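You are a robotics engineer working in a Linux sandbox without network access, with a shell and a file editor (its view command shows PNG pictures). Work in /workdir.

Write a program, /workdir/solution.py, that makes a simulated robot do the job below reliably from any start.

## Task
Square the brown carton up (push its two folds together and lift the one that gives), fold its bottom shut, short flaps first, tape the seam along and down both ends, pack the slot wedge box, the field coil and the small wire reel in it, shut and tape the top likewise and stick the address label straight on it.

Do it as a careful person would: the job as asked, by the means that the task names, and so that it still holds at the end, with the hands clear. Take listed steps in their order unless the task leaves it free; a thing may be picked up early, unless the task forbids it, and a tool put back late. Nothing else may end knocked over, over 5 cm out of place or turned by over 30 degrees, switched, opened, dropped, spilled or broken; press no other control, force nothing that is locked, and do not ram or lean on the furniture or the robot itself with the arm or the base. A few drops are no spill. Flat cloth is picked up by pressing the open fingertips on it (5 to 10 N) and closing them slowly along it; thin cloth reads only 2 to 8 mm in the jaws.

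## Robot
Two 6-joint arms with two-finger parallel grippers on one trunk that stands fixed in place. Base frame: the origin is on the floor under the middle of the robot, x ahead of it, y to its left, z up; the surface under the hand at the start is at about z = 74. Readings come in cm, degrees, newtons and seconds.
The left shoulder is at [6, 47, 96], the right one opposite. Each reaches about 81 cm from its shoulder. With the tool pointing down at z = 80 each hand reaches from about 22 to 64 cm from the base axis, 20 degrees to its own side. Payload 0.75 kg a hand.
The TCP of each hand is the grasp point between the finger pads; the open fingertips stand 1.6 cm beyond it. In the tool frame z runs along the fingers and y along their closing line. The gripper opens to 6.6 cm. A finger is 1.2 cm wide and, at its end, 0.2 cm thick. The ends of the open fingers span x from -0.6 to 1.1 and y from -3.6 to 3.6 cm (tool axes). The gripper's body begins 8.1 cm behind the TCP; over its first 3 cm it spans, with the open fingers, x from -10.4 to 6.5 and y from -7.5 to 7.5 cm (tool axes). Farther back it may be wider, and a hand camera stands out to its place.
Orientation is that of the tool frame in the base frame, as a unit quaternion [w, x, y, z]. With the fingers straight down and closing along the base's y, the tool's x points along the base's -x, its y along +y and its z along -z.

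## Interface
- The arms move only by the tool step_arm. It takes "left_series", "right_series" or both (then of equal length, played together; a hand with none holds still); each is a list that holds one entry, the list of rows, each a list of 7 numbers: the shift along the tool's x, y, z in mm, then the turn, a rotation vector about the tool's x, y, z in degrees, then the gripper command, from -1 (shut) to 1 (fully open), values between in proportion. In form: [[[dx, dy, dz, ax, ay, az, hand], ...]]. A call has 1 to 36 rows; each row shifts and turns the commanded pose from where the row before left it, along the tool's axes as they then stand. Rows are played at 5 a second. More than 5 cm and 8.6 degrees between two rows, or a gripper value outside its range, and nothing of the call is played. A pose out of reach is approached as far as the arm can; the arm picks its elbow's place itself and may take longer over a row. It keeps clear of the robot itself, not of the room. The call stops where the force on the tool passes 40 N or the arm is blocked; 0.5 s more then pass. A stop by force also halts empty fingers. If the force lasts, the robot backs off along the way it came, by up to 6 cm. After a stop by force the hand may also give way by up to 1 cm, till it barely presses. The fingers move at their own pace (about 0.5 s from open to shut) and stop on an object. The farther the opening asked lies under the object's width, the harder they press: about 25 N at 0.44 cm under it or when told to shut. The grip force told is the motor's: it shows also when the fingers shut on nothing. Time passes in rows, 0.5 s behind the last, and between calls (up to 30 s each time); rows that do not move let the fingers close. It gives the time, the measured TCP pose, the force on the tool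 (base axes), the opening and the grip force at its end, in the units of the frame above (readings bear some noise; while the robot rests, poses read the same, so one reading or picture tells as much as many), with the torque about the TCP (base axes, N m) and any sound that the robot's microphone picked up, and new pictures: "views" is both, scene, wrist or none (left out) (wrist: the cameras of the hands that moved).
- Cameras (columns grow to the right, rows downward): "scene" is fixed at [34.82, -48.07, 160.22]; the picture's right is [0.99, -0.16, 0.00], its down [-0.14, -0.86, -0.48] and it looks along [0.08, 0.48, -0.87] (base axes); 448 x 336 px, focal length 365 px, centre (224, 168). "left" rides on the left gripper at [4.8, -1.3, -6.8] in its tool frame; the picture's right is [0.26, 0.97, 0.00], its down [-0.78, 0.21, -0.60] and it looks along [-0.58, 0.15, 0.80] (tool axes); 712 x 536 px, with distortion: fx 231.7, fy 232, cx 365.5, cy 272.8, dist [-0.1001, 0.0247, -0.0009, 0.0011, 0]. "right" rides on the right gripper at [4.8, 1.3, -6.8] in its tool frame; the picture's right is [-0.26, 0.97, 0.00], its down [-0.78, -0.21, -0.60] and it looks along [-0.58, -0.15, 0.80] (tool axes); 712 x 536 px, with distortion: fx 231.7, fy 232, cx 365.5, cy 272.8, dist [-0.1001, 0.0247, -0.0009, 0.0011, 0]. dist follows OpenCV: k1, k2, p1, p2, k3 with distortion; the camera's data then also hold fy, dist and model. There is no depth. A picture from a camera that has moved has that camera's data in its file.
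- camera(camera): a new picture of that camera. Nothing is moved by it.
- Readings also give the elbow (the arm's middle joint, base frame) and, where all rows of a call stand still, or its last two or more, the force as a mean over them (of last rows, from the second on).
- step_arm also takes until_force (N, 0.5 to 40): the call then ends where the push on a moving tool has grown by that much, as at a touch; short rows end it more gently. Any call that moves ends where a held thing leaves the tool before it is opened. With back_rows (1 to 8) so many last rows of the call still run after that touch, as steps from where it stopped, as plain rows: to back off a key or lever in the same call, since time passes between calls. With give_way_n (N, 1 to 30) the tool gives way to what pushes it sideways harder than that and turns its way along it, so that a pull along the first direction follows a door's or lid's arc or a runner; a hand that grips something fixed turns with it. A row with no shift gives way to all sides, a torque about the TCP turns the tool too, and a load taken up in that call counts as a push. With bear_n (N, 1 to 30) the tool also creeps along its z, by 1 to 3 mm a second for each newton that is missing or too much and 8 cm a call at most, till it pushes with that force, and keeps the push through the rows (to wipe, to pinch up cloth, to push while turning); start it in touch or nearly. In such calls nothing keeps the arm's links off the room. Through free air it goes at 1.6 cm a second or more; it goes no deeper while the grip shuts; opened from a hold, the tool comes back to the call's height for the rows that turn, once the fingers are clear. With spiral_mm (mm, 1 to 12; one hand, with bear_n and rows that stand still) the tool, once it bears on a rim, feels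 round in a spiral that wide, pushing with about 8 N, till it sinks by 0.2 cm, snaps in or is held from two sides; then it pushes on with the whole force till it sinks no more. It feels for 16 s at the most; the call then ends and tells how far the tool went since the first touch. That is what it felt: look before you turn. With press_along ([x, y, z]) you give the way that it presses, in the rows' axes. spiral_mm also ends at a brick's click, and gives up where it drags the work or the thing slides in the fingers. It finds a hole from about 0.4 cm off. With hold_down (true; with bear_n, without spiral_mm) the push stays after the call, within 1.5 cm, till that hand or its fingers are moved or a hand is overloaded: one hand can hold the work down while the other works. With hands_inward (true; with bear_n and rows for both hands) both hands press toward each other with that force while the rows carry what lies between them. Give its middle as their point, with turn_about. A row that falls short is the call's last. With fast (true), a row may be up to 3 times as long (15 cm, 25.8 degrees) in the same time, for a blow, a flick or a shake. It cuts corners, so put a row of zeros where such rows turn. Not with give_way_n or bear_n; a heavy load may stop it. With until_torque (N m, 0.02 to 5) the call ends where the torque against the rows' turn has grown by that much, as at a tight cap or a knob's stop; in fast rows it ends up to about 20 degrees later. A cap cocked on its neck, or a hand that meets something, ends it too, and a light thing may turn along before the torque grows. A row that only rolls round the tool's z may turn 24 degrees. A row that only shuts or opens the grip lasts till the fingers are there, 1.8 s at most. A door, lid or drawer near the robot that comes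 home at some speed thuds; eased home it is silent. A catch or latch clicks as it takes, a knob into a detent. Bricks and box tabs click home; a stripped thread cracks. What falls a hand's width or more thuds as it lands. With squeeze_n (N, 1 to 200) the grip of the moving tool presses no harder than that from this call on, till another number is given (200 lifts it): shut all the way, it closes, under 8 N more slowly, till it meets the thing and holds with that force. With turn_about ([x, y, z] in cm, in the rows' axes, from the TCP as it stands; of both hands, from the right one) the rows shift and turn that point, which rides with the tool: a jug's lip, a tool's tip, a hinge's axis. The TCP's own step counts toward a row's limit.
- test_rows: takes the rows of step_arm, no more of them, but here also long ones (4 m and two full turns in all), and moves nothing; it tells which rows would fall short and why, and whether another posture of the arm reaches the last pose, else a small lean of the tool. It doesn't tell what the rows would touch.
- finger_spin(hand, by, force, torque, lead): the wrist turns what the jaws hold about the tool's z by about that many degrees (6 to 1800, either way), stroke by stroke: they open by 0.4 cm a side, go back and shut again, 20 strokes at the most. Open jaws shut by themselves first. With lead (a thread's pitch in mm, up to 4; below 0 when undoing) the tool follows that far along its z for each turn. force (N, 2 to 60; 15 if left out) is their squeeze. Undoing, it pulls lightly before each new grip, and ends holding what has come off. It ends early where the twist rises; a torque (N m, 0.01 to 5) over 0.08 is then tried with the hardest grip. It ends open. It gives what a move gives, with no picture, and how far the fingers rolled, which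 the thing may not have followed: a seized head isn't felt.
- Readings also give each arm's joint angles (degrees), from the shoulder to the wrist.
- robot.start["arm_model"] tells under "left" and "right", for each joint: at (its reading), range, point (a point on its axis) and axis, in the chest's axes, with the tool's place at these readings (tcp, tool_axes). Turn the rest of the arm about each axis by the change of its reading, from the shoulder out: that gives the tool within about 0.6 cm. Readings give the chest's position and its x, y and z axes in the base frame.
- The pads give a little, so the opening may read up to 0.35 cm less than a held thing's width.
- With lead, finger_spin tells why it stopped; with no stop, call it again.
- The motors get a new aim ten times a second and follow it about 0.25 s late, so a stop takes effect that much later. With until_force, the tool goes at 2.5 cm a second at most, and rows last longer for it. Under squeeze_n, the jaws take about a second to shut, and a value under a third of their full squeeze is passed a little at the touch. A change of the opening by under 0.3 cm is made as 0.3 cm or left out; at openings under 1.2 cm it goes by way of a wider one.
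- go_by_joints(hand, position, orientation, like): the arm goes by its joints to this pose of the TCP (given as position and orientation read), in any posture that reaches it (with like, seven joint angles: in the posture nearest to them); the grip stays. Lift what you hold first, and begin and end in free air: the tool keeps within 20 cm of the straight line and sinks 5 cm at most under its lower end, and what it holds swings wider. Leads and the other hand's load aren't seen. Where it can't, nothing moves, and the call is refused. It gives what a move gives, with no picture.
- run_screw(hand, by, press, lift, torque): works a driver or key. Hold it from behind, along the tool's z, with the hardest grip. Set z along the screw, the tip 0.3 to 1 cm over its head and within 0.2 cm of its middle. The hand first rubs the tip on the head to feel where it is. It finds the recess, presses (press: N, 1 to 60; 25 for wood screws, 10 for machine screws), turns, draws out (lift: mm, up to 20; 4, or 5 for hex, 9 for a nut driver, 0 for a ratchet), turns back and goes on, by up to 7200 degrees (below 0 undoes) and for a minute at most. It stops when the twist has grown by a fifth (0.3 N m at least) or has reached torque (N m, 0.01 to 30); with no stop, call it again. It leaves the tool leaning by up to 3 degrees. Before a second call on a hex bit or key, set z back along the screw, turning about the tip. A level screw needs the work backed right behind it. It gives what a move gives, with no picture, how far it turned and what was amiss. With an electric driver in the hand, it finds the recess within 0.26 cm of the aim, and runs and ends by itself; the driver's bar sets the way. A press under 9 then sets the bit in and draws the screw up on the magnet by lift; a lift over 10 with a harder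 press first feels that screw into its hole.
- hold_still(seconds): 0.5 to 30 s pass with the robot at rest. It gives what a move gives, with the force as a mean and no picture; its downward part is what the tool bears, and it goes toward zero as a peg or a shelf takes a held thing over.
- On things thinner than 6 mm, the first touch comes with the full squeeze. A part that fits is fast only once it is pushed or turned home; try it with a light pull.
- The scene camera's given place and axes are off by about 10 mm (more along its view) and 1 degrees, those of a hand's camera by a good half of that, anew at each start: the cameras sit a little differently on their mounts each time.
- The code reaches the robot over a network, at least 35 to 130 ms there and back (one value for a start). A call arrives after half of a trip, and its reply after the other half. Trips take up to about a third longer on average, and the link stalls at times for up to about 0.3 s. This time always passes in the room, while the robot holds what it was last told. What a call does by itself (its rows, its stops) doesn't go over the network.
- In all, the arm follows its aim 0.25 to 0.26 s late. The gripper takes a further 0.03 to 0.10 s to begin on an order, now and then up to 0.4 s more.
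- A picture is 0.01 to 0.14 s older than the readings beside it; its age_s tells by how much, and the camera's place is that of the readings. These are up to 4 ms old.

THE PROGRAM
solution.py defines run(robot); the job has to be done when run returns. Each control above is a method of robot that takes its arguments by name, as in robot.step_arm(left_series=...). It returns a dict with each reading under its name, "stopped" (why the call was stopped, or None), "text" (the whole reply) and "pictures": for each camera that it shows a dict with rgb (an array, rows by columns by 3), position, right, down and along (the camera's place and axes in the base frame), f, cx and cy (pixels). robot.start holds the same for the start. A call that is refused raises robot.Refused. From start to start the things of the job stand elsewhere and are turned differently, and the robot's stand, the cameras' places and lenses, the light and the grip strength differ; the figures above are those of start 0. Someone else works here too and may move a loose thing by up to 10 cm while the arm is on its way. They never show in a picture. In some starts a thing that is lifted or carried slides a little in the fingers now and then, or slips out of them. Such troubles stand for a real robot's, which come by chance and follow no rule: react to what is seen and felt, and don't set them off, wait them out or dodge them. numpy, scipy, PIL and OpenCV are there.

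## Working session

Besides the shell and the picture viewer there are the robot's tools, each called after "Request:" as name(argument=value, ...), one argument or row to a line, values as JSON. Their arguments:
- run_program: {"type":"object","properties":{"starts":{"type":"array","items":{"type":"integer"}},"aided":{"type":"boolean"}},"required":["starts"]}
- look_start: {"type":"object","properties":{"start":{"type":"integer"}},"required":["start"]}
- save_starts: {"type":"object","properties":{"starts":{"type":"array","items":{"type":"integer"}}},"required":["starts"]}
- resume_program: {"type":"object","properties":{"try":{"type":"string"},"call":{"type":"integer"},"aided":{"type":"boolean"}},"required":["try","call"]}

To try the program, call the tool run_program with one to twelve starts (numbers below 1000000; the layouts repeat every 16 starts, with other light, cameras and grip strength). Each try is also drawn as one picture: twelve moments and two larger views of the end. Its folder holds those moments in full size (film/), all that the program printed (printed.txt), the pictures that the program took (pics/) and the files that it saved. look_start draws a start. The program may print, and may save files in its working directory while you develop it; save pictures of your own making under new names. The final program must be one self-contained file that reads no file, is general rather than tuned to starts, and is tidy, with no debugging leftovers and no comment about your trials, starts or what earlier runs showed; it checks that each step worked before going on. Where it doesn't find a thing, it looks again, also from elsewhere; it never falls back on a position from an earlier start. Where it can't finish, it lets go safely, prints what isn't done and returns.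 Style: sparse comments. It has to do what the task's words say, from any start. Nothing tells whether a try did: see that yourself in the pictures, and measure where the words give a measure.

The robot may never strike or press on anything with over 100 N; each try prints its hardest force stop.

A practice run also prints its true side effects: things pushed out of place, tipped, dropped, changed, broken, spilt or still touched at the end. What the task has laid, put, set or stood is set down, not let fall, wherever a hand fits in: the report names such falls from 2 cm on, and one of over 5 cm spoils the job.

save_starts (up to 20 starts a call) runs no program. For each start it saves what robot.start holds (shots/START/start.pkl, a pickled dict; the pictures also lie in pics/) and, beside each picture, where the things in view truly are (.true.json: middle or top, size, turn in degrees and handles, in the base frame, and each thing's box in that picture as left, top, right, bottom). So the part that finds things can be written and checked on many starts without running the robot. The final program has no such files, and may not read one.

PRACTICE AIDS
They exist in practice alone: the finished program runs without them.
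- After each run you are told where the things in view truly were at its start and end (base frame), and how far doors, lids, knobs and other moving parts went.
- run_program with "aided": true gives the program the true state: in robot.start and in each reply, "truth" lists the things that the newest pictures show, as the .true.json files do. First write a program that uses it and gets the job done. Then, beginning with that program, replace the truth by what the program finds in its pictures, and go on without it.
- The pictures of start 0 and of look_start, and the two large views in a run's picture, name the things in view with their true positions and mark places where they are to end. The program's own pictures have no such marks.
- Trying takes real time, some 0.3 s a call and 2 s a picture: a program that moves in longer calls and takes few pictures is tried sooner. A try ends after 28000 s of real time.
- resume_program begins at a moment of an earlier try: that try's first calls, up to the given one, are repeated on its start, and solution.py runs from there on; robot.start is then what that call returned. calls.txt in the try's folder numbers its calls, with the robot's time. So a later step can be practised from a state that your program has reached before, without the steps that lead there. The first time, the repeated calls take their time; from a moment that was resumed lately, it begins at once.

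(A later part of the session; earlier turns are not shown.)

```bash
cd /workdir && cat vis.py harness.py exp.py dry.py
```

```text
from core import *
from copy import copy
from itertools import product

TABLE, LABEL_HEIGHT = 74.0, 81.5


def ramp(v, lo, hi):
    return np.clip((v - lo) / (hi - lo), 0, 1).astype(np.float32)


def tones(rgb):
    """Per pixel: warmth (red over blue), greenness and lightness, all logarithmic."""
    L = np.log(cv2.GaussianBlur(rgb.astype(np.float32), (0, 0), 0.7) + 6)
    return np.dstack([L[..., 0] - L[..., 2], L[..., 1] - (L[..., 0] + L[..., 2]) / 2, L.mean(2)])


def table_tone(view, tone, usual):
    """The table's tone in a view; once that camera's usual one is known, only its lightness is taken anew."""
    grid = np.stack(np.meshgrid(np.arange(24, 60, 0.5), np.arange(-55, 55, 0.5), [TABLE]), -1)[:, :, 0]
    s = view.sample(grid, tone).reshape(-1, 3)
    s = s[(s[:, 2] > np.log(75)) & (np.abs(s[:, 0] - 0.1) < 0.22)]
    if usual is None:
        usual = np.median(s, 0)
        for spread in (0.1, 0.05, 0.05):
            usual = np.median(s[np.linalg.norm(s[:, :2] - usual[:2], axis=1) < spread], 0)
    s = s[np.linalg.norm(s[:, :2] - usual[:2], axis=1) < 0.04]
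    return vec(*usual[:2], np.median(s[:, 2])) if len(s) > 150 else usual


COLOURS = {
    "card": lambda w, g, l: ramp(w, 0.12, 0.28) * ramp(g, -0.16, -0.1),
    "orange": lambda w, g, l: ramp(w, 0.2, 0.5) * ramp(g, -0.16, -0.1),
    "blue": lambda w, g, l: ramp(-w, 0.3, 0.5) * ramp(-g, -0.1, -0.05),
    "teal": lambda w, g, l: ramp(-w, 0.2, 0.5) * ramp(g, 0.02, 0.08) * ramp(-g, -0.3, -0.2),
    "green": lambda w, g, l: ramp(g, 0.17, 0.3),
    "cream": lambda w, g, l: ramp(w + 0.3 * l, 0.02, 0.11) * ramp(l, -0.2, -0.05) * ramp(-w, -0.35, -0.25),
    "white": lambda w, g, l: ramp(l - 1.5 * w, 0.08, 0.28) * ramp(w, -0.35, -0.22),
    "slate": lambda w, g, l: ramp(-l, 0.3, 0.6) * ramp(-w, -0.05, 0.05) * ramp(w, -0.55, -0.4),
    "dark": lambda w, g, l: ramp(-l, 0.55, 1.05),
    "none": lambda w, g, l: np.zeros_like(l),
    "hidden": lambda w, g, l: (((l < -0.75) & (w < 0.17) & (w > -0.4))
                               | ((l < -0.35) & (w < -0.07) & (w > -0.25))).astype(np.float32),
}


class Shot(View):
    """A view whose colours are taken against the table's and whose place a fit may correct."""

    def __init__(self, pic, white, effect, play, pivot=None):
        super().__init__(pic)
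        self.told, self.maps, self.effect, self.play = self.pose, {}, effect, play
        self.pivot = self.pose.p if pivot is None else pivot
        tone = tones(self.rgb)
        self.white = table_tone(self, tone, white)
        self.tone = tone - self.white
        self.correct(np.zeros(6))

    def correct(self, slip):
        self.slip, self.pose = np.array(slip, float), slipped(self.told, slip, self.pivot)

    def map(self, name):
        if name not in self.maps:
            self.maps[name] = COLOURS[name](*np.moveaxis(self.tone, 2, 0))
        return self.maps[name]

    def read(self, name, pixels, outside=0.0):
        uv = np.clip(pixels, -1e4, 1e4).astype(np.float32)
        return cv2.remap(self.map(name), uv[..., 0], uv[..., 1], cv2.INTER_LINEAR, borderValue=outside)


class Outline:
    """Points along the border that some faces of one colour have in a view."""

    def __init__(self, shot, faces, step):
        corners = np.concatenate(faces)
        a = np.arange(len(corners))
        starts = np.cumsum([0] + [len(f) for f in faces])
        b = np.concatenate([np.roll(a[i:j], -1) for i, j in zip(starts, starts[1:])])
        lengths = np.linalg.norm(corners[a] - corners[b], axis=1)
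        count = np.ceil(lengths / step + 1e-6).astype(int)
        self.a, self.b = np.repeat(a, count), np.repeat(b, count)
        self.t = np.concatenate([(np.arange(n) + 0.5) / n for n in count])[:, None]
        rim = shot.project(self.points(faces, self.t - 0.5 / np.repeat(count, count)[:, None]))
        mask = np.zeros(shot.rgb.shape[:2], np.uint8)
        for i, j in zip(starts, starts[1:]):
            ring = rim[(self.a >= i) & (self.a < j)]
            cv2.fillPoly(mask, [np.int32(np.clip(ring, -3000, 3000) * 8)], 255, shift=3)
        points = self.points(faces)
        uv = shot.project(points)
        along = shot.project(self.points(faces, self.t + 0.01)) - uv
        normal = along[:, ::-1] * (1, -1) / (np.linalg.norm(along, axis=1, keepdims=True) + 1e-9)
        probe = np.float32(np.clip(uv[:, None] + normal[:, None] * vec(-2.5, 2.5)[:, None], -1e4, 1e4))
        one, other = cv2.remap(mask, probe[..., 0], probe[..., 1], cv2.INTER_NEAREST).T > 0
        depth = (shot.pose.inv() @ points)[:, 2]
        keep = (one != other) & (depth > 2) & np.all((uv > 5) & (uv < vec(*mask.shape[::-1]) - 6), 1)
        self.normal = (normal * np.where(one, 1, -1)[:, None])[keep]
        self.a, self.b, self.t, self.uv = self.a[keep], self.b[keep], self.t[keep], uv[keep]
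        self.share = np.repeat(lengths / count / step, count)[keep]
        self.scale = shot.K[0, 0] / np.linalg.norm(points[keep] - shot.pose.p, axis=1)

    def points(self, faces, t=None):
        corners, t = np.concatenate(faces), self.t if t is None else t
        return corners[self.a] * (1 - t) + corners[self.b] * t

    def match(self, shot, colour, reach, hidden):
        """Pixels from each point to the colour's edge, whether one was found, and whether it could be seen."""
        w, most = 3, int(min(60, reach * self.scale.max())) + 2
        line = self.uv[:, None] + self.normal[:, None] * np.arange(-most - w + 0.5, most + w + 3)[:, None]
        total = np.pad(np.cumsum(shot.read(colour, line), 1), ((0, 0), (1, 0)))
        blind = np.pad(np.cumsum(shot.read(hidden, line, 1.0), 1), ((0, 0), (1, 0)))
        at = np.arange(w, 2 * most + w + 1)
        off = (at - most - w) / (reach * self.scale[:, None] + 2)
        step = (2 * total[:, at] - total[:, at - w] - total[:, at + w]) / w
        step[(blind[:, at + w + 3] - blind[:, at] > 2.5) | (np.abs(off) > 1)] = 0
        rows, best = np.arange(len(line)), np.argmax(step - 0.3 * off ** 2, 1)
        shift = best - most - w + total[rows, best + 2 * w] - total[rows, best]
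        found = step[rows, best] > 0.5
        return shift, found, found | (blind[:, most + 2 * w + 3] - blind[:, most] < 2.5)


def search(shots, model, values, radius, turns, cell):
    """The place (values[:3]: x, y, turn) within radius where the model's outline fits the views best."""
    grid = np.stack(np.meshgrid(*[np.arange(-int(radius / cell), radius / cell + 0.01) * cell] * 2, [0]), -1).reshape(-1, 3)
    best = (-np.inf, values)
    for turn in turns:
        tried = values + np.eye(len(values))[2] * turn
        score = -0.02 * np.linalg.norm(grid, axis=1) ** 2 / radius - 0.005 * abs(turn)
        for shot, (faces, colour, hidden) in product(shots, model(tried)):
            line = Outline(shot, faces, 2 * cell)
            if len(line.t):
                uv = shot.project(line.points(faces) + grid[:, None])
                gap = line.normal * (0.8 * cell * line.scale[:, None] + 1)
                clear = 1 - np.maximum(shot.read(hidden, uv - gap, 1.0), shot.read(hidden, uv + gap, 1.0))
                edge = shot.read(colour, uv - gap) - shot.read(colour, uv + gap)
                score = score + (clear * (edge - 0.2)) @ line.share
        if score.max() > best[0]:
            best = (score.max(), tried + np.pad(grid[score.argmax(), :2], (0, len(values) - 2)))
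    return best


def align(shot, model, values):
    """Shift a view whose place is still doubtful so that the model lies on what it shows."""
    seen = search([shot], model, values, 6, range(-8, 9, 4), 0.7)[1]
    pose = placed(values) @ placed(seen).inv() @ shot.pose
    Q = pose.R @ shot.told.R.T
    shot.correct(np.r_[pose.p - shot.pivot - Q @ (shot.told.p - shot.pivot), rotvec(Q)])


def refine(shots, model, values, expected, doubt, slips, spread, reach):
    """Fit the model's values and the views' slips to the edges, both drawn toward what is expected of them."""
    values, free = np.array(values, float), np.flatnonzero(doubt)
    prior = block_diag(np.diag(np.array(doubt, float)[free] ** -2), np.linalg.inv(spread))
    for reach in np.geomspace(reach, 0.45, 4 + int(2 * reach)):
        parts = model(values)
        nudged = [model(values + 0.05 * np.eye(len(values))[i]) for i in free]
        rows, misses, grades = [np.zeros((0, len(prior)))], [np.zeros(0)], []
        for k, shot in enumerate(shots):
            good = visible = 0
            for j, (faces, colour, hidden) in enumerate(parts):
                line = Outline(shot, faces, 0.6)
                if not len(line.t):
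                    continue
                shift, found, seen = line.match(shot, colour, reach, hidden)
                across = lambda points: ((shot.project(points) - line.uv) * line.normal).sum(1) / 0.05
                J, points, slip = np.zeros((len(shift), len(prior))), line.points(faces), shot.slip
                for i, other in enumerate(nudged):
                    J[:, i] = across(line.points(other[j][0]))
                for i in range(6):
                    shot.correct(slip + 0.05 * np.eye(6)[i])
                    J[:, len(free) + 6 * k + i] = across(points)
                shot.correct(slip)
                noise = 0.25 * line.scale + 1.2
                rows.append((J / noise[:, None])[found])
                misses.append((shift / noise)[found])
                good, visible = good + (found & (np.abs(shift) < 1.3 * noise)).sum(), visible + seen.sum()
            grades.append((good, visible))
        J, miss, step = np.vstack(rows), np.concatenate(misses), np.zeros(len(prior))
        pull = np.concatenate([(expected - values)[free], slips - np.concatenate([s.slip for s in shots])])
        for soft in (4 * reach, 2 * reach, 1.3 * reach, 1.3 * reach):
            trust = 1 / (1 + ((miss - J @ step) / soft) ** 2)
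            known = J.T @ (J * trust[:, None]) + prior
            step = np.linalg.solve(known, J.T @ (miss * trust) + prior @ pull)
        values[free] += step[:len(free)]
        for k, shot in enumerate(shots):
            shot.correct(shot.slip + step[len(free) + 6 * k:][:6])
    return values, np.array(grades), np.linalg.inv(known)[len(free):, len(free):]


class Fit:
    """A model laid on some shots. Kept, it also teaches the calibration."""

    def __init__(self, errors, shots, model, values, doubt, expected=None, reach=2.0):
        self.errors, self.shots = errors, shots
        self.effect = np.vstack([s.effect for s in shots])
        self.slips = self.effect @ errors.mean
        self.spread = self.effect @ errors.spread @ self.effect.T + np.diag(np.concatenate([s.play for s in shots]) ** 2)
        self.values, self.grades, self.left = refine(shots, model, values, values if expected is None else expected,
                                                     doubt, self.slips, self.spread, reach)
        self.change = np.concatenate([s.slip for s in shots]) - self.slips
        self.surprise = self.change @ np.linalg.solve(self.spread, self.change)
        self.count = self.grades[:, 0].sum()
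        self.grade = self.count / max(self.grades[:, 1].sum(), 1)

    def keep(self):
        gain = self.errors.spread @ self.effect.T @ np.linalg.inv(self.spread)
        self.errors.mean = self.errors.mean + gain @ self.change
        self.errors.spread = self.errors.spread - gain @ (self.spread - self.left) @ gain.T
        return self.values


# ---------------------------------------------------------------- shapes

LONG, WIDE, HIGH, FLAP = 10.67, 7.67, 5.06, 7.6


def placed(values, z=0.0):
    return Pose((values[0], values[1], z), rot(Z, values[2]))


def cuboid(lo, hi):
    c = np.array([[x, y, z] for x in (lo[0], hi[0]) for y in (lo[1], hi[1]) for z in (lo[2], hi[2])])
    return [c[list(i)] for i in ((0, 1, 3, 2), (4, 5, 7, 6), (0, 1, 5, 4), (2, 3, 7, 6), (0, 2, 6, 4), (1, 3, 7, 5))]


def tube(skew, upper, lower):
    """Faces of the carton about its middle: x along it, z through it. Flaps (+x, +y, -x, -y): degrees inward."""
    long, wide = 10.5 * X + 0.3 * rot(Z, -skew)[:, 0], 7.5 * rot(Z, -skew)[:, 1] + 0.3 * Y
    ring = [long - wide, long + wide, wide - long, -long - wide]
    faces = []
    for i in range(4):
        a, b, high = ring[i], ring[(i + 1) % 4], HIGH if i % 2 else HIGH - 0.38
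        faces.append(np.array([a - high * Z, b - high * Z, b + high * Z, a + high * Z]))
        along = unit(b - a)
        a, b = a + 0.45 * along, b - 0.45 * along
        for up, angles in ((Z, upper), (-Z, lower)):
            out = FLAP * (cos(angles[i]) * up + sin(angles[i]) * np.cross(Z, along))
            faces.append(np.array([a, b, b + out, a + out]) + high * up)
    return faces


def fingers(pose, width):
    faces = []
    for s in (-1, 1):
        tip, root = [[vec(0.3 + x * (0.56 + 0.23 * d), s * (width / 2 + y * d), 1.6 - d)
                      for x, y in ((-1, 0.06), (1, 0.06), (1, 0.39), (-1, 0.39))] for d in (0.01, 3)]
        faces += [pose @ np.array([tip[i - 1], tip[i], root[i], root[i - 1]]) for i in range(4)]
    return lambda v: [(faces, "dark", "none")]


def flat_carton(v):
    """Its x runs from the right fold to the left one."""
    panels = ((18, -3, 0.1, 0.1, 12.7), (-3, -18, 0.1, 0.7, 12.35), (18, 3, 0.7, 1.25, 12.35), (3, -18, 1.25, 1.25, 12.7))
    return [([placed(v, TABLE) @ [[a, -w, low], [a, w, low], [b, w, high], [b, -w, high]]
              for a, b, low, high, w in panels], "card", "hidden")]


def lying_carton(v, lower=0):
    """Values: the middle and turn of the wall it lies on, and the skew. The end toward the robot is open."""
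    frame = placed(v, TABLE + 0.35) @ Pose(7.5 * vec(sin(v[3]), 0, cos(v[3])), rot(X, -90))
    return [([frame @ f for f in tube(-v[3], [0] * 4, [lower] * 4)], "card", "hidden")]


def standing_carton(v, lower=0):
    """Values: x, y, turn, skew and the four upper flaps."""
    frame = placed(v, TABLE + HIGH + (0.15 if lower else FLAP + 0.05))
    return [([frame @ f for f in tube(v[3], v[4:8], [lower] * 4)], "card", "hidden")]


def disc(x, y, z, radius):
    a = np.radians(np.arange(0, 360, 20))
    return np.column_stack([x + radius * np.cos(a), y + radius * np.sin(a), np.full(len(a), z)])


def drum(x, y, low, high, radius):
    a, b = disc(x, y, low, radius), disc(x, y, high, radius)
    return [a, b] + [np.array([a[i - 1], a[i], b[i], b[i - 1]]) for i in range(len(a))]


def plate(x0, x1, y0, y1, z):
    return np.array([[x0, y0, z], [x1, y0, z], [x1, y1, z], [x0, y1, z]])


def posed(frame, *parts):
    return [([frame @ f for f in faces], colour, hidden) for faces, colour, hidden in parts]


def board(v):
    return posed(placed(v, TABLE), ([plate(-8.7, 8.7, -9.15, 9.15, 0.5)], "teal", "hidden"))


def feeder(v):
    """About the middle of its label, x from the label's free end toward the feeder's back."""
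    return posed(placed(v, LABEL_HEIGHT), ([plate(-5, 5, -3, 3, 0)], "white", "none"),
                 (cuboid((-2, -6, -7.5), (9.2, 6, -0.1)), "slate", "white"))


def gun_at(frame):
    """Its x runs toward the nose, its z along the roll's axle."""
    return posed(frame, (drum(3.55, 0.88, -2.3, 2.2, 5.4), "orange", "hidden"),
                 ([disc(3.55, 0.88, 2.3, 3.6)], "blue", "hidden"),
                 (cuboid((-15, -2.62, -1.35), (-2.6, -0.72, 1.35)), "blue", "hidden"))


def lying_gun(v):
    return gun_at(placed(v, TABLE + 2.9))


# ---------------------------------------------------------------- looking

class Eyes(Rig):
    def __init__(self, robot):
        super().__init__(robot)
        self.white = {}

    def shot(self, camera, pic=None):
        pic = pic or self.robot.camera(camera=camera)["pictures"][camera]
        if camera == "scene":
            shot = Shot(pic, self.white.get(camera), np.eye(6, 42), np.full(6, 0.02))
        else:
            hand = self.read(camera)
            effect = self.errors.on_camera(camera, hand, vec(*pic["position"]))
            shot = Shot(pic, self.white.get(camera), effect + self.errors.on_tool(camera, self.joints(camera)),
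                        vec(0.15, 0.15, 0.15, 0.35, 0.35, 0.35), hand.p)
        self.white.setdefault(camera, shot.white)
        shot.correct(shot.effect @ self.errors.mean)
        return shot

    def shots(self, *cameras):
        return [self.shot(c) for c in cameras]

    def learn_mount(self, hand, shot):
        """Where the open fingers show tells how the camera sits on the hand."""
        view = copy(shot)
        view.effect, view.play = self.errors.on_camera(hand, self.read(hand), shot.told.p), np.full(6, 0.12)
        view.correct(view.effect @ self.errors.mean)
        fit = Fit(self.errors, [view], fingers(self.read(hand), self.width(hand)), np.zeros(1), [0], reach=1.5)
        if fit.grade > 0.6 and fit.surprise < 20:
            fit.keep()

    def find(self, shots, model, guesses, doubt, radius, turns=(0,), cell=0.7, least=0.6):
        """The model's values as the shots show them, or None."""
        for shot in shots:
            shot.correct(shot.effect @ self.errors.mean)
        rough = [s for s in shots if np.trace(s.effect @ self.errors.spread @ s.effect.T) > 12]
        values = max((search([s for s in shots if s not in rough] or shots, model, guess, radius, turns, cell)
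                      for guess in np.atleast_2d(np.array(guesses, float))), key=lambda found: found[0])[1]
        for shot in rough:
            align(shot, model, values)
        fit = Fit(self.errors, shots, model, values, doubt, reach=2.5 * cell)
        self.report(fit, model)
        if fit.grade < least or fit.count < 15:
            return None
        return fit.keep() if fit.grade > 0.75 and fit.surprise < 8 + 7 * len(shots) else fit.values

    def report(self, fit, model):
        pass
"""Runs job steps with logging and checkpoints."""
from dev import *
from job import *
import traceback
DRY='dry' in sys.argv[0]
def overlay(s,model,v):
    im=np.ascontiguousarray(s.rgb.copy())
    for faces,col,hid in model(v):
        L=Outline(s,faces,.6)
        if not len(L.t): continue
        sh,f,seen=L.match(s,col,.45,hid)
        for u,a,b in zip(L.uv,f,seen): cv2.circle(im,(int(round(u[0])),int(round(u[1]))),1,(0,255,0) if a else (255,0,0) if b else (0,128,255),-1)
    return im if im.shape[1]<700 else im[::-1,::-1]
class Dev(Job):
    def note(s,text,*cams):
        for c in cams or ('scene',): s.shot(c)
        T=s.robot.fresh; c=T.get('brown carton') or {}
        print('   ~',text,'#%d'%s.robot.n,s.robot.angles(),'lag',*[f1(s.aim(h).p-s.at(h).p) for h in HANDS],flush=True)
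    def shot(s,camera,pic=None):
        sh=super().shot(camera,pic); sh.n=s.robot.n; sh.cam=camera
        if pic is None: pickle.dump(dict(errors=s.errors,white=s.white),open('e%03d.pkl'%sh.n,'wb'))
        return sh
    def report(s,fit,model):
        name=getattr(model,'__name__','?').replace('<lambda>','box')
        print('   FIT',name,[x.n for x in fit.shots],f1(fit.values),'grade %.2f'%fit.grade,fit.grades.tolist(),'surprise %.0f'%fit.surprise,flush=True)
        if not DRY:
            ims=[cv2.resize(np.ascontiguousarray(overlay(x,model,fit.values)),(534,402),interpolation=cv2.INTER_AREA) for x in fit.shots]
            cv2.imwrite('fit%03d_%s.jpg'%(s.robot.n,name),np.hstack(ims)[...,::-1])
class Dry(Dev):
    def note(s,*a): pass
    def learn_mount(s,*a): pass
    def find(s,shots,model,guess,*a,**k): g=np.atleast_2d(np.array(guess,float)); return g[len(g)*2//3]
def drive(robot,steps,resume=None,cls=None):
    cls=cls or Dev
    if not DRY: sys.stdout=open('log.txt','w')
    if DRY: cls=type('D',(Dry,cls),{}) if cls is not Dev else Dry
    if resume is None: spy=Spy(robot); job=cls(spy)
    else:
        d=pickle.load(open(glob.glob('/workdir/runs/%s*/ck_%s.pkl'%resume)[0],'rb'))
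        spy=Spy(robot,d['n']); job=cls.__new__(cls); job.__dict__.update(d['rig']); job.robot=spy; spy.truth={**d['truth'],**spy.truth}
        if DRY: robot.load(job.last); robot.n=spy.n; robot.P=dict(job.wanted); job.asked=dict(job.wanted); print('resume at call',spy.n,file=sys.stderr)
    for name in steps:
        print('>>',name,flush=True); t=time.process_time()
        try: getattr(job,name)()
        except (Failed,robot.Refused) as e:
            print('FAILED',name,e,traceback.format_exc().split('\n')[-7:-1] if DRY else '',file=sys.stderr if DRY else sys.stdout); break
        print('   cpu %.1f'%(time.process_time()-t),end=' '); ck(job,name)
    sys.stdout.flush(); return job
from harness import *
def run(robot): drive(robot, ['survey','make_room','square_up'])
"""Offline dry run of exp.py on ideal kinematics: python3 dry.py START"""
import sys, os, json, pickle, io, contextlib, traceback
sys.path.insert(0,'/workdir')
import dev, core
from core import *
class Mock:
    class Refused(Exception): pass
    def __init__(s,i):
        s.start=pickle.load(open(f'/workdir/shots/{i}/start.pkl','rb')); T={}
        for c in ('scene','left','right'):
            for t in json.load(open(f'/workdir/shots/{i}/pics/000_{c}.true.json'))['things']: T[t['name']]=t
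        s.start['truth']=list(T.values()); s.r=dict(s.start); s.r['text']=''; s.pics=s.r.pop('pictures'); s.n=0; s.rows=0
        s.load(s.start)
    def load(s,r):
        s.r.update({k:v for k,v in r.items() if k not in('pictures','text')}); s.P={};s.q={}
        for h in HANDS:
            w,x,y,z=r[h+'_orientation']; s.P[h]=Pose(r[h+'_position'],Rotation.from_quat([x,y,z,w]).as_matrix()); s.q[h]=np.delete(r[h+'_joint angles'],2)
    def out(s):
        s.n+=1; s.r['stopped']=None
        for h in HANDS:
            x,y,z,w=Rotation.from_matrix(s.P[h].R).as_quat(); s.r[h+'_position']=list(s.P[h].p); s.r[h+'_orientation']=[w,x,y,z]; s.r[h+'_joint angles']=list(np.insert(s.q[h],2,0))
        return dict(s.r)
    def step_arm(s,**kw):
        for h in HANDS:
            worst=(99,); jump=0; low=99
            for row in kw.get(h+'_series',[[]])[0]:
                assert np.linalg.norm(row[:3])<=50.01 and np.linalg.norm(row[3:6])<=8.6
                s.P[h]=s.P[h]@Pose(vec(*row[:3])/10,from_rotvec(row[3:6])); q=joints_for(h,s.P[h],s.q[h]); m=joint_room(q)
                if m<worst[0]: worst=(m,s.P[h].p,q)
                if q is not None: jump=max(jump,abs(q-s.q[h]).max()); s.q[h]=q; low=min(low,q[1])
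                s.r[h+'_gripper_width']=3.3*(row[6]+1)
            if worst[0]<4 or jump>22 or low<(-12 if h=='left' else -26): print('DRY call',s.n+1,h,'room/pos/q',*worst,'jump %.0f q2 %.0f'%(jump,low),file=sys.stderr)
        s.rows+=max(len(kw.get(h+'_series',[[]])[0]) for h in HANDS)
        return s.out()
    def go_by_joints(s,hand,position,orientation,like=None):
        w,x,y,z=orientation; s.P[hand]=Pose(position,Rotation.from_quat([x,y,z,w]).as_matrix())
        q=joints_for(hand,s.P[hand],s.q[hand] if like is None else np.delete(like,2))
        if joint_room(q)<3: print('DRY jump',hand,q,file=sys.stderr)
        if q is not None: s.q[hand]=q
        return s.out()
    def hold_still(s,**kw): return s.out()
    def test_rows(s,**kw): return s.out()
    def camera(s,camera): s.n+=1; return dict(text='',pictures={camera:s.pics[camera]},truth=s.start['truth'])
if __name__=='__main__':
    os.makedirs('/workdir/tmp/dry',exist_ok=True); os.chdir('/workdir/tmp/dry')
    core.STICTION*=0; core.SAG*=0
    m=Mock(int(sys.argv[1]))
    import exp
    with contextlib.redirect_stdout(io.StringIO() if len(sys.argv)<3 else sys.stdout): exp.run(m)
    print('dry ok: calls',m.n,'rows',m.rows)
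```

```bash
cd /workdir && cat lib.py dev.py off.py lg.sh && ls runs/077_start2 && ls
```

```text
from dev import *
def tipat(p,R,off=(0,0,1.6)): return Pose(p-R@vec(*off),R)
def flat(spy):
    t=spy.truth['brown carton']; c=vec(*t['centre']); c[2]=74; return Pose(c,rot(Z,t['yaw']))
def pointing(z,cam):
    z=unit(z); return tool(z,np.cross(z,cam))
def clamp(c,yaw,lean,out,F=0,incl=45):
    """c middle between the fingertips; long axis e = y turned by yaw; lean<0: hands toward the robot"""
    Q=rot(Z,yaw)@rot(Y,lean); e=Q[:,1]; d=-Q[:,2]; a=np.radians(incl)
    return {h:tipat(c+side(h)*(10.8+out)*e,pointing(-side(h)*e*np.cos(a)+d*np.sin(a),-d)).pushing(-side(h)*F*e) for h in HANDS}
def both(*steps): return {h:[s[h] for s in steps] for h in HANDS}
def qs(h,P,near=None):
    q=joints_for(h,P,near); return None if q is None else np.round(q)
def pinch2(c,yaw,roll,depth=1.3,beta=35,up=2.0,half=10.35):
    """c = middle of the tube; roll 0 = lying, bottom toward the robot; 90 = bottom up"""
    Q=Pose(c,rot(Z,yaw)@rot(Y,roll)); R=pointing(rot(Y,beta)@X,-Z)
    return {h:Q@Pose((-12.2+depth,side(h)*half,up),R) for h in HANDS}
ROLLER=vec(14.15,-5.05,0)
def gun_grip(gamma,at=-7.0,cam=1):
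    """tool pose in the gun frame (a nose, b, c up)"""
    z=rot(Y,-gamma)@-Z
    return Pose((at,-1.67,0),pointing(z,-cam*X))
def gun_pose(p,e,tilt):
    """gun frame with the roller centre at p, travelling along e, handle tilted forward"""
    a=-(Z*np.cos(np.radians(tilt))+e*np.sin(np.radians(tilt))); c=np.cross(Z,e); R=np.column_stack([a,np.cross(c,a),c])
    return Pose(p-R@ROLLER,R)
def frame(c,phi):
    """box frame: x = travel e, y = toward the right hand (-n), z up"""
    return Pose(c,rot(Z,phi))
def box_now(spy):
    T=spy.truth; l,r=vec(*T['left wall']['centre']),vec(*T['right wall']['centre']); c=(l+r)/2; c[2]=0
    return frame(c,heading(l-r)%360)
def hand_R(h,lean_e=0,lean_n=0,across=True,flip=False):
    """in the box frame: hand leaning toward +x by lean_e, toward its own side by lean_n"""
    R=tool(-Z,(-Y if across else side(h)*-X)*(-1 if flip else 1))
    return rot(X,side(h)*lean_n)@rot(Y,lean_e)@R
DRY='dry' in sys.argv[0]
def gunsay(g,spy,B=None):
    t=spy.fresh.get('blue tape gun')
    if t is None: print('   gun unseen'); return
    print('   gun',{k:t[k] for k in ('centre','yaw','tilt','handles') if k in t}, err(g,'right'), g.last['right_wrist_torque'])
    if B is not None:
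        G=g.at('right')@GRIP.inv(); print('   read: centre',f1(G.p),'handle',f1(G@vec(-9.4,-1.67,0)),'roller in box',f1(B.inv()@(G@ROLLER)))
GRIP=gun_grip(45,-6,-1)
def true_roller(g,spy):
    t=spy.fresh.get('blue tape gun')
    if t is None: return None
    G=g.at('right')@GRIP.inv(); c=vec(*t['centre']); a=G.R@vec(-9.4,-1.67,0); b=vec(*t['handles'][0])-c
    w=np.cross(unit(a),unit(b)); R=from_rotvec(np.degrees(w))@G.R
    return c+R@ROLLER
def gunsay(g,spy,B):
    p=true_roller(g,spy); G=g.at('right')@GRIP.inv()
    print('      roller read',f1(B.inv()@(G@ROLLER)),'true',p is not None and f1(B.inv()@p),np.round(g.joints('right')),np.array(g.last['right_wrist_torque'])*10)
CAM={'left':Pose((4.8,-1.3,-6.8),np.column_stack([unit((.26,.97,0)),unit((-.78,.21,-.6)),unit((-.58,.15,.8))])),
     'right':Pose((4.8,1.3,-6.8),np.column_stack([unit((-.26,.97,0)),unit((-.78,-.21,-.6)),unit((-.58,-.15,.8))]))}
def seeing(h,eye,target,up=Z,off=8):
    """tool pose with the camera at eye looking at target, camera side toward up"""
    d=unit(vec(*target)-vec(*eye)); y=unit(np.cross(d,up)); x=np.cross(y,d)
    R=np.column_stack([x,y,d])@rot(Y,off)
    return Pose(vec(*eye)-R@CAM[h].p,R)
def margin(h,P):
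    d=60.59-np.linalg.norm(P.p-20*P.R[:,2]-shoulder(h)); q=joints_for(h,P)
    if q is None: return d
    return min(d,joint_room(q)/4,(q[4]-10)/3,(q[1]+15)/3)
def arc(B,h,top,ang,r=5.2,out=0,e=0,lean=35):
    a=np.radians(ang); F=4*min(1,ang/30)+(3 if ang>85 else 0)
    n=vec(0,side(h)*np.cos(a),-np.sin(a)); p=vec(e,-side(h)*(7.4-r*np.sin(a)),top-.2+r*np.cos(a))-(.6+out)*n
    return (B@tipat(p,hand_R(h,0,lean,across=False,flip=h=='left'))).pushing(B.R@n*F)
def gunat(B,x,z,tilt,y=0): return gun_pose(B@vec(x,y,z),B.R[:,0],tilt)@GRIP
GUNLOAD=(4.5,GRIP.inv()@vec(2,0,0),GRIP.inv()@ROLLER)
"""Development harness: logging, checkpoints."""
import sys, os, pickle, time, glob
sys.path.insert(0, '/workdir')
import numpy as np
from core import *
np.set_printoptions(precision=1, suppress=True, linewidth=200)
STD = ('stops so far','clock','left_','right_','chest','right joints','left joints')
def f1(v): return '[' + ' '.join('%.1f' % x for x in v) + ']'

class Spy:
    def __init__(s, robot, n0=0):
        s._r = robot; s.n = n0; s.start = robot.start; s.Refused = robot.Refused; s.rig = None; s.truth = {}
        s.quiet = False; s.npic = 0; s.log = []
        s._truth(robot.start)
    def _truth(s, r):
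        s.fresh = {t['name'].replace('brown carton ', ''): t for t in r.get('truth', [])}
        s.truth.update(s.fresh)
    def __getattr__(s, name):
        fn = getattr(s._r, name)
        def w(**kw):
            r = fn(**kw); s.n += 1
            s.reads = {**s.__dict__.get('reads', {}), **{k: v for k, v in r.items() if k not in ('pictures', 'text')}}
            if r.get('pictures'):
                s._truth(r)
                for c, p in r['pictures'].items():
                    pickle.dump(dict(pic=p, read=s.reads), open('p%03d_%s.pkl' % (s.n, c), 'wb'))
            hs = [h for h in HANDS if h + '_series' in kw or kw.get('hand') == h]
            extra = [l for l in r['text'].split('\n') if not l.startswith(STD)]
            out = '#%d %s t=%s' % (s.n, name.replace('step_arm', 'mv'), r.get('clock'))
            if name == 'camera': out += ' ' + kw['camera']; extra = []
            for h in hs:
                out += ' | %s%s F[%.0f %.0f %.0f] w%.1f' % (h[0].upper(), f1(r[h + '_position']), *r[h + '_wrist_force'], r[h + '_gripper_width'])
            extra = [e[:150] for e in extra if not e.startswith('pictures')]
            if (not s.quiet and name != 'camera') or extra: print(out, *extra, flush=True)
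            return r
        return w
    def angles(s):
        return ' '.join('%s=%.4g' % (''.join(w[0] if i else w[:2] for i, w in enumerate(k.split())), t['now']) for k, t in sorted(s.fresh.items()) if 'now' in t and abs(t['now']) > 2.5 and (abs(t['now'] - 90) > 2.7 or 'top' in k)) + ' | ' + ' '.join('%s %s yaw %.0f tilt %.0f' % (k[-6:], f1(t['centre']), t['yaw'], t['tilt']) for k, t in s.fresh.items() if k in ('brown carton', 'blue tape gun'))

def begin(robot, resume=None):
    """resume=(run folder prefix, checkpoint name)"""
    if resume is None:
        spy = Spy(robot); rig = Rig(spy); rig.mem = {}
    else:
        d = pickle.load(open(glob.glob('/workdir/runs/%s*/ck_%s.pkl' % resume)[0], 'rb'))
        spy = Spy(robot, d['n']); rig = Rig.__new__(Rig); rig.__dict__.update(d['rig']); rig.robot = spy
        rig.__dict__.setdefault('load',{h:None for h in HANDS})
        spy.truth = {**d['truth'], **spy.truth}
    return rig, spy

def ck(rig, name):
    d = {k: v for k, v in rig.__dict__.items() if k != 'robot'}
    d['last'] = {k: v for k, v in d['last'].items() if k != 'pictures'}
    pickle.dump(dict(n=rig.robot.n, rig=d, truth=rig.robot.truth), open('ck_%s.pkl' % name, 'wb'))
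    print('== checkpoint', name, 'call', rig.robot.n, flush=True)

def err(rig, h):
    a, m = rig.aim[h], rig.at(h)
    return '%s err %s %s q %s' % (h, f1(m.p - a.p), f1(rotvec(m.R @ a.R.T)), np.round(rig.joints(h)))

def look(rig, *cams):
    for c in cams or ('scene',): rig.picture(c)
    print('   #%d' % rig.robot.n, rig.robot.angles(), flush=True)

def loadpic(run, n):
    f = glob.glob('/workdir/runs/%03d_*/p%03d_*.pkl' % (run, n))[0]
    d = pickle.load(open(f, 'rb')); return View(d['pic']), d['read']
def readpose(r, h):
    w, x, y, z = r[h + '_orientation']; return Pose(r[h + '_position'], Rotation.from_quat([x, y, z, w]).as_matrix())
def plane(view, o, a, b, ra, rb, sc, gamma=1, step=2):
    """picture resampled on the plane o + a*s + b*t, with a grid"""
    S, T = np.meshgrid(np.arange(ra[0], ra[1], 1 / sc), np.arange(rb[0], rb[1], 1 / sc))
    im = view.sample(o + S[..., None] * a + T[..., None] * b)
    im = np.ascontiguousarray((255 * (im / 255.) ** gamma).astype(np.uint8))
    ov = im.copy()
    for s in range(int(np.ceil(ra[0] / step)) * step, int(ra[1]), step):
        x = int((s - ra[0]) * sc); cv2.line(ov, (x, 0), (x, 9999), (0, 255, 0), 1); cv2.putText(im, str(s), (x + 2, 12), 0, .4, (255, 255, 0))
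    for t in range(int(np.ceil(rb[0] / step)) * step, int(rb[1]), step):
        y = int((t - rb[0]) * sc); cv2.line(ov, (0, y), (9999, y), (0, 255, 0), 1); cv2.putText(im, str(t), (0, y - 2), 0, .4, (255, 255, 0))
    return np.where(ov.sum(2, keepdims=True) == 255, (im * .7 + ov * .3), im).astype(np.uint8)
def show(ims, cols=None, name='a'):
    cols = cols or len(ims); h = max(i.shape[0] for i in ims); w = max(i.shape[1] for i in ims)
    G = np.zeros((h * ((len(ims) + cols - 1) // cols), w * cols, 3), np.uint8)
    for k, i in enumerate(ims): G[h * (k // cols):h * (k // cols) + i.shape[0], w * (k % cols):w * (k % cols) + i.shape[1]] = i if i.ndim == 3 else i[..., None]
    cv2.imwrite('/workdir/tmp/%s.png' % name, G[..., ::-1])
def crops(run, items, sc=2, cols=None, gamma=1, flip=False):
    """items: (call, x0,y0,x1,y1) in the picture as mont.py shows it (wrist pictures turned by 180)"""
    ims = []
    for n, x0, y0, x1, y1 in items:
        v, r = loadpic(run, n); im = v.rgb[::-1, ::-1] if flip else v.rgb
        im = cv2.resize(np.ascontiguousarray(im[y0:y1, x0:x1]), None, fx=sc, fy=sc, interpolation=cv2.INTER_CUBIC)
        im = (255 * (im / 255.) ** gamma).astype(np.uint8)
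        cv2.putText(im, str(n), (4, 16), 0, .55, (255, 255, 0), 2); ims.append(im)
    show(ims, cols)
"""offline access to a run's shots"""
from harness import *
def folder(run,st=None): return glob.glob('/workdir/runs/%03d_start%s'%(run,'*' if st is None else st))[0]
def load(run,st,n,errors=None):
    d=folder(run,st); f=glob.glob(d+'/p%03d_*.pkl'%n)[0]; cam=f.split('_')[-1][:-4]; p=pickle.load(open(f,'rb')); e=pickle.load(open(d+'/e%03d.pkl'%n,'rb'))
    j=Job.__new__(Job); j.last=p['read']; j.errors=errors or e['errors']; j.white=e['white']
    s=j.shot(cam,p['pic']); s.cam=cam; s.n=n; s.job=j; s.truth={t['name'].replace('brown carton ',''):t for t in p['read'].get('truth',[])}; return s
def state(run,st,name):
    d=pickle.load(open(folder(run,st)+'/ck_%s.pkl'%name,'rb')); j=Job.__new__(Job); j.__dict__.update(d['rig']); j.truth=d['truth']; return j
def over(S,model,v,cols=3,sc=.75): show([cv2.resize(np.ascontiguousarray(overlay(s,model,v)),(int(712*sc),int(536*sc)),interpolation=cv2.INTER_AREA) for s in S],cols)
def film(run,st,ns,cols=4,w=400):
    ims=[]
    for n in ns:
        f=glob.glob(folder(run,st)+'/p%03d_*.pkl'%n)[0]; im=pickle.load(open(f,'rb'))['pic']['rgb']; im=im if im.shape[1]<700 else im[::-1,::-1]
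        im=cv2.resize(np.ascontiguousarray(im),(w,w*3//4),interpolation=cv2.INTER_AREA); cv2.putText(im,str(n),(4,16),0,.55,(255,255,0),2); ims.append(im)
    show(ims,cols)
#!/bin/bash
# lg.sh RUN [pattern] [width]
for d in /workdir/runs/$1_start*; do echo "=== $(basename $d)"; grep -E "${2:-~|FIT|FAILED|stopped|Error}" $d/log.txt | cut -c1-${3:-170}; done
calls.txt
e002.pkl
e003.pkl
e004.pkl
e006.pkl
e007.pkl
e008.pkl
film
film.png
fit004_flat_carton.jpg
fit008_board.jpg
fit008_feeder.jpg
fit008_flat_carton.jpg
log.txt
p002_scene.pkl
p003_left.pkl
p004_right.pkl
p006_scene.pkl
p007_left.pkl
p008_right.pkl
pics
printed.txt
solution.py
__pycache__
cal.py
core.py
dev.py
dry.py
e040.py
e041.py
e043.py
e045.py
e046.py
e047.py
e048.py
e050.py
e058.py
e059.py
e060.py
e061.py
e062.py
e068.py
exp.py
harness.py
job.py
lg.sh
lib.py
mont.py
off.py
pics
pr.sh
runs
shots
solution.py
start0
t1.py
t2.py
t3.py
tmp
vdev.py
vis.py
```

```bash
cd /workdir && for e in e040 e041 e058 e059 e060; do echo "#### $e"; cat $(ls $e* exps/$e* old/$e* 2>/dev/null | head -1); done
```

```text
#### e040
from lib import *
def run(robot):
    g,spy=begin(robot,('021','b')); top=91.9
    B=box_now(spy); print(B.p,heading(B.R[:,0]))
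    def pin(B,z): return {h:B@Pose((side(h)*4,-side(h)*7.4,z),hand_R(h,side(h)*15,0)) for h in HANDS}
    g.go(**{h:Pose((*g.aim[h].p[:2],max(g.aim[h].p[2],103)),g.aim[h].R) for h in HANDS})
    g.travel(grip=.2,**pin(B,103.5)); g.go(tol=.3,**pin(B,97.8),speed=7)
    g.move(left=-1.,right=-1.,rest=3)
    T=frame((35.5,-4,0),147)
    g.move(speed=8,spin=20,**both(pin(B,98.8),*[pin(B.toward(T,t),98.8) for t in (.33,.66,1)],pin(T,97.8)))
    g.move(left=.2,right=.2,rest=2); g.go(**pin(T,104)); look(g)
    ck(g,'a')
    B=T if DRY else box_now(spy); print(B.p,heading(B.R[:,0]))
    def S(e,z,w=6.6,lean=0,F=0):
        return {h:((B@tipat(vec(side(h)*(e+w/2),0,top+z),hand_R(h,0,lean,across=False,flip=h=='left'))).pushing(B.R@vec(-side(h)*F,0,-F)),grip_for(w)) for h in HANDS}
    def SA(a,r=4.9):
        t=np.radians(a); return S(10.15-r*np.sin(t)+.9*np.cos(t),-.4+r*np.cos(t)+.3*np.sin(t),lean=8*max(0,1-a/60),F=1.5*min(1,a/20))
    g.travel(grip=1.,**{h:p[0] for h,p in S(12.6,8.5,lean=14).items()})
    g.go(tol=.3,**S(12.6,4.5,lean=8))
    for a in (20,45,70,95):
        g.move(speed=7,**both(SA(a-12),SA(a))); look(g)
    g.move(speed=6,**S(5.3,-3.6)); look(g)
    for w,e in ((4,7.2),(2.3,8.6),(1.0,9.7)): g.move(speed=4,**S(e,-3.6,w),rest=1)
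    look(g)
    g.move(**S(5.3,-3.4),rest=1); g.go(**S(5.5,8.5)); look(g)
    ck(g,'b')
    B=T if DRY else box_now(spy); print(B.p,heading(B.R[:,0]))
    def W(z): return B@tipat(vec(0,-2.2,top+z),hand_R('left',5+1.5*max(z,0),8+max(z,0),across=False,flip=True))
    h='right'
    g.travel(right=arc(B,h,top,0,out=2.5)+5*Z)
    g.travel(left=W(9))
    g.go(right=arc(B,h,top,0,out=2.5),left=W(4),tol=.4)
    g.move(left=W(-2.2),speed=6); look(g)
    for a in (20,45,70,97):
        g.move(speed=7,right=[arc(B,h,top,a-12),arc(B,h,top,a)]); look(g); print('     ',f1(B.R.T@g.lag('left')),f1(B.R.T@g.lag('right')))
    h='left'
    g.go(left=W(9)); look(g); g.go(left=arc(B,h,top,0,out=2.5,lean=30)+5*Z); g.go(left=arc(B,h,top,0,out=2.5,lean=30))
    for a in (20,45,70,92):
        g.move(speed=7,left=[arc(B,h,top,a-12,lean=30),arc(B,h,top,a,lean=30)]); look(g); print('     ',f1(B.R.T@g.lag('left')),f1(B.R.T@g.lag('right')))
    g.go(speed=8,**{h:[arc(B,h,top,70,out=.5),arc(B,h,top,45,out=2.5).pushing(0*Z)] for h in HANDS}); look(g)
    g.go(**{h:g.aim[h]+vec(0,side(h)*5,4) for h in HANDS}); look(g)
    ck(g,'c')
#### e041
from lib import *
def run(robot):
    g,spy=begin(robot,('040','b')); top=91.9
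    B=box_now(spy); print(B.p,heading(B.R[:,0]))
    def A(a,**k): return {h:arc(B,h,top,a,lean=32,**k) for h in HANDS}
    g.travel(**{h:p+5*Z for h,p in A(0,out=2.5).items()})
    g.go(tol=.3,**A(0,out=2.))
    for a in (20,45,70,97):
        g.move(speed=7,**both(A(a-12),A(a))); look(g); print('     ',f1(B.R.T@g.lag('left')),f1(B.R.T@g.lag('right')))
    g.go(speed=8,**both(A(70,out=.5),{h:p.pushing(0*Z) for h,p in A(45,out=2.5).items()})); look(g)
    g.go(**{h:g.aim[h]+vec(0,side(h)*5,4) for h in HANDS}); look(g)
    ck(g,'a')
    B=box_now(spy); print(B.p,heading(B.R[:,0]))
    P=Pose((56.9,-39.2,76.9),rot(Z,92))@GRIP
    g.travel(right=P.back(8)+4*Z,grip=.5); g.go(right=P.back(3),tol=.3); look(g,'right'); g.go(right=P,speed=5,tol=.3); look(g,'right')
    g.move(right=-1.,rest=3); g.load['right']=(4.5,GRIP.inv()@vec(2,0,0))
    g.move(right=P+8*Z,speed=6); g.go(right=P+20*Z); look(g,'scene'); gunsay(g,spy,B)
    ck(g,'b')
    g.travel(right=gunat(B,-18,top+4,0),speed=14); look(g,'scene','left'); gunsay(g,spy,B)
    ck(g,'c')
#### e058
from lib import *
import lib
def clamp(*a):
    return {h:Pose(p.p,p.R@rot(Z,side(h)*90),p.push) for h,p in (('left',lib.clamp(*a,incl=56)['left']),('right',lib.clamp(*a,incl=50)['right']))}
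def run(robot):
    g,spy=begin(robot,('051','a')); top=91.9
    B=box_now(spy); c=B@vec(0,3.2,86.5); yaw=heading(B.R[:,0])-90
    def say():
        g.picture('scene'); print('   ',[(k[:5],t['centre']) for k,t in spy.fresh.items() if 'wall' in k],spy.angles())
    L=-45
    g.go(left=g.aim['left']+B.R@vec(14,0,2))
    g.travel(grip=-1.,**{h:p+7*Z for h,p in clamp(c,yaw,L,5).items()}); g.go(tol=.3,**clamp(c,yaw,L,3))
    g.move(speed=3,**clamp(c,yaw,L,.9,8),rest=1); say()
    T=vec(44,1,0)
    def at(t,up=1.2):
        a=np.radians(90*t); p=c+t*(T-c); p[2]=74+up+10.6*np.sin(a)+12.5*np.cos(a)
        return clamp(p,yaw*(1-t**1.5),L+90*t,.9-.7*t,8+3*t)
    g.move(speed=8,spin=20,**at(0)); say()
    for t in (.25,.5,.75,1):
        g.move(speed=8,spin=20,**both(at(t-.125),at(t))); say()
    g.move(speed=5,**at(1,-.3)); say()
    T[2]=84.6
    g.move(speed=5,**clamp(T,0,L+90,2.5)); g.go(**{h:p+9*Z for h,p in clamp(T,0,L+90,5).items()}); say()
    ck(g,'c')
#### e059
from lib import *
def run(robot):
    g,spy=begin(robot,('058','c')); top=84.4
    B=box_now(spy); c=vec(*B.p[:2],81.8); yaw=heading(B.R[:,0])-90
    def say():
        g.picture('scene'); print('   ',[(k[:5],t['centre']) for k,t in spy.fresh.items() if 'wall' in k][:2],spy.angles())
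    def P(c,yaw,roll,d=1.3): return pinch2(c,yaw,roll,d,half=10.6)
    g.go(**{h:g.aim[h]+8*Z for h in HANDS})
    g.travel(grip=.4,**{h:p+10*Z for h,p in P(c,yaw,0,-3).items()}); g.go(tol=.3,**P(c,yaw,0,-3)); g.go(speed=6,**P(c,yaw,0)); g.move(left=-1.,right=-1.,rest=3); say()
    T=vec(36.5,0,79.3)
    def at(t,up=1.5):
        a=np.radians(90*t); p=c+t*(T-c); p[2]=74+up+7.8*np.cos(a)+5.3*np.sin(a); return P(p,yaw*(1-t),90*t)
    g.move(speed=8,spin=25,**both(at(0),*[at(t) for t in (.2,.4,.6,.8,1)],at(1,0))); say()
    g.move(left=.4,right=.4,rest=2); g.go(**{h:g.aim[h].turned(Y,-20)+6*Z for h in HANDS}); say()
    ck(g,'a')
    B=frame((*T[:2],0),90) if DRY else box_now(spy); print(B.p,heading(B.R[:,0]))
    def pin(B,z,n=7.65): return {h:B@Pose((side(h)*4,-side(h)*n,top+z),hand_R(h,side(h)*15,0)) for h in HANDS}
    g.travel(grip=.2,**pin(B,11.5)); g.go(tol=.3,**pin(B,5.9),speed=7)
    g.move(left=-1.,right=-1.,rest=3)
    T=frame((35.5,-4,0),147)
    g.move(speed=8,spin=20,**both(pin(B,6.9),*[pin(B.toward(T,t),6.9) for t in (.33,.66,1)],pin(T,5.9)))
    say(); ck(g,'b')
    def out(a,w=3.,r=4.5):
        t=np.radians(a); return {h:(p,grip_for(w)) for h,p in pin(T,r*np.cos(t)+1.55,7.5+r*np.sin(t)+w/2).items()}
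    g.move(**{h:grip_for(3.) for h in HANDS},rest=1)
    g.move(speed=6,**both(*[out(a,3+3.6*a/75) for a in (0,15,30,45,60,75)])); say()
    g.move(speed=6,**both(*[out(a,6.6) for a in (55,35,20)])); g.go(**{h:g.aim[h]+8*Z for h in HANDS}); say()
    ck(g,'c')
#### e060
from lib import *
def run(robot):
    g,spy=begin(robot,('059','b')); top=84.4
    g.move(left=.2,right=.2,rest=2); g.go(**{h:g.aim[h]+7*Z for h in HANDS}); look(g)
    B=box_now(spy); B=frame(B.p,heading(B.R[:,0])); print(B.p,heading(B.R[:,0]))
    def S(e,z,w=6.6,lean=0,F=0):
        return {h:((B@tipat(vec(side(h)*(e+w/2),0,top+z),hand_R(h,0,lean,across=False,flip=h=='left'))).pushing(B.R@vec(-side(h)*F,0,-F)),grip_for(w)) for h in HANDS}
    def SA(a,r=4.9):
        t=np.radians(a); return S(10.15-r*np.sin(t)+.9*np.cos(t),-.4+r*np.cos(t)+.3*np.sin(t),lean=8*max(0,1-a/60),F=1.5*min(1,a/20))
    g.travel(grip=1.,**{h:p[0] for h,p in S(13,10,lean=14).items()})
    g.go(tol=.3,**S(13,4.5,lean=8))
    for a in (20,45,70,95):
        g.move(speed=7,**both(SA(a-12),SA(a))); look(g)
    g.move(speed=6,**S(5.3,-3.6)); look(g)
    for w,e in ((4,7.2),(2.3,8.6),(1.0,9.7)): g.move(speed=4,**S(e,-3.6,w),rest=1)
    look(g)
    g.move(**S(5.3,-3.4),rest=1); g.go(**S(5.5,8.5)); look(g)
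    ck(g,'b')
    B=box_now(spy); print(B.p,heading(B.R[:,0]))
    def A(a,**k): return {h:arc(B,h,top,a,lean=32,**k) for h in HANDS}
    g.travel(**{h:p+5*Z for h,p in A(0,out=2.5).items()})
    g.go(tol=.3,**A(0,out=2.))
    for a in (20,45,70,97):
        g.move(speed=7,**both(A(a-12),A(a))); look(g); print('     ',f1(B.R.T@g.lag('left')),f1(B.R.T@g.lag('right')))
    g.go(speed=8,**both(A(70,out=.5),{h:p.pushing(0*Z) for h,p in A(45,out=2.5).items()})); look(g)
    g.go(**{h:g.aim[h]+vec(0,side(h)*5,4) for h in HANDS}); look(g)
    ck(g,'c')
```

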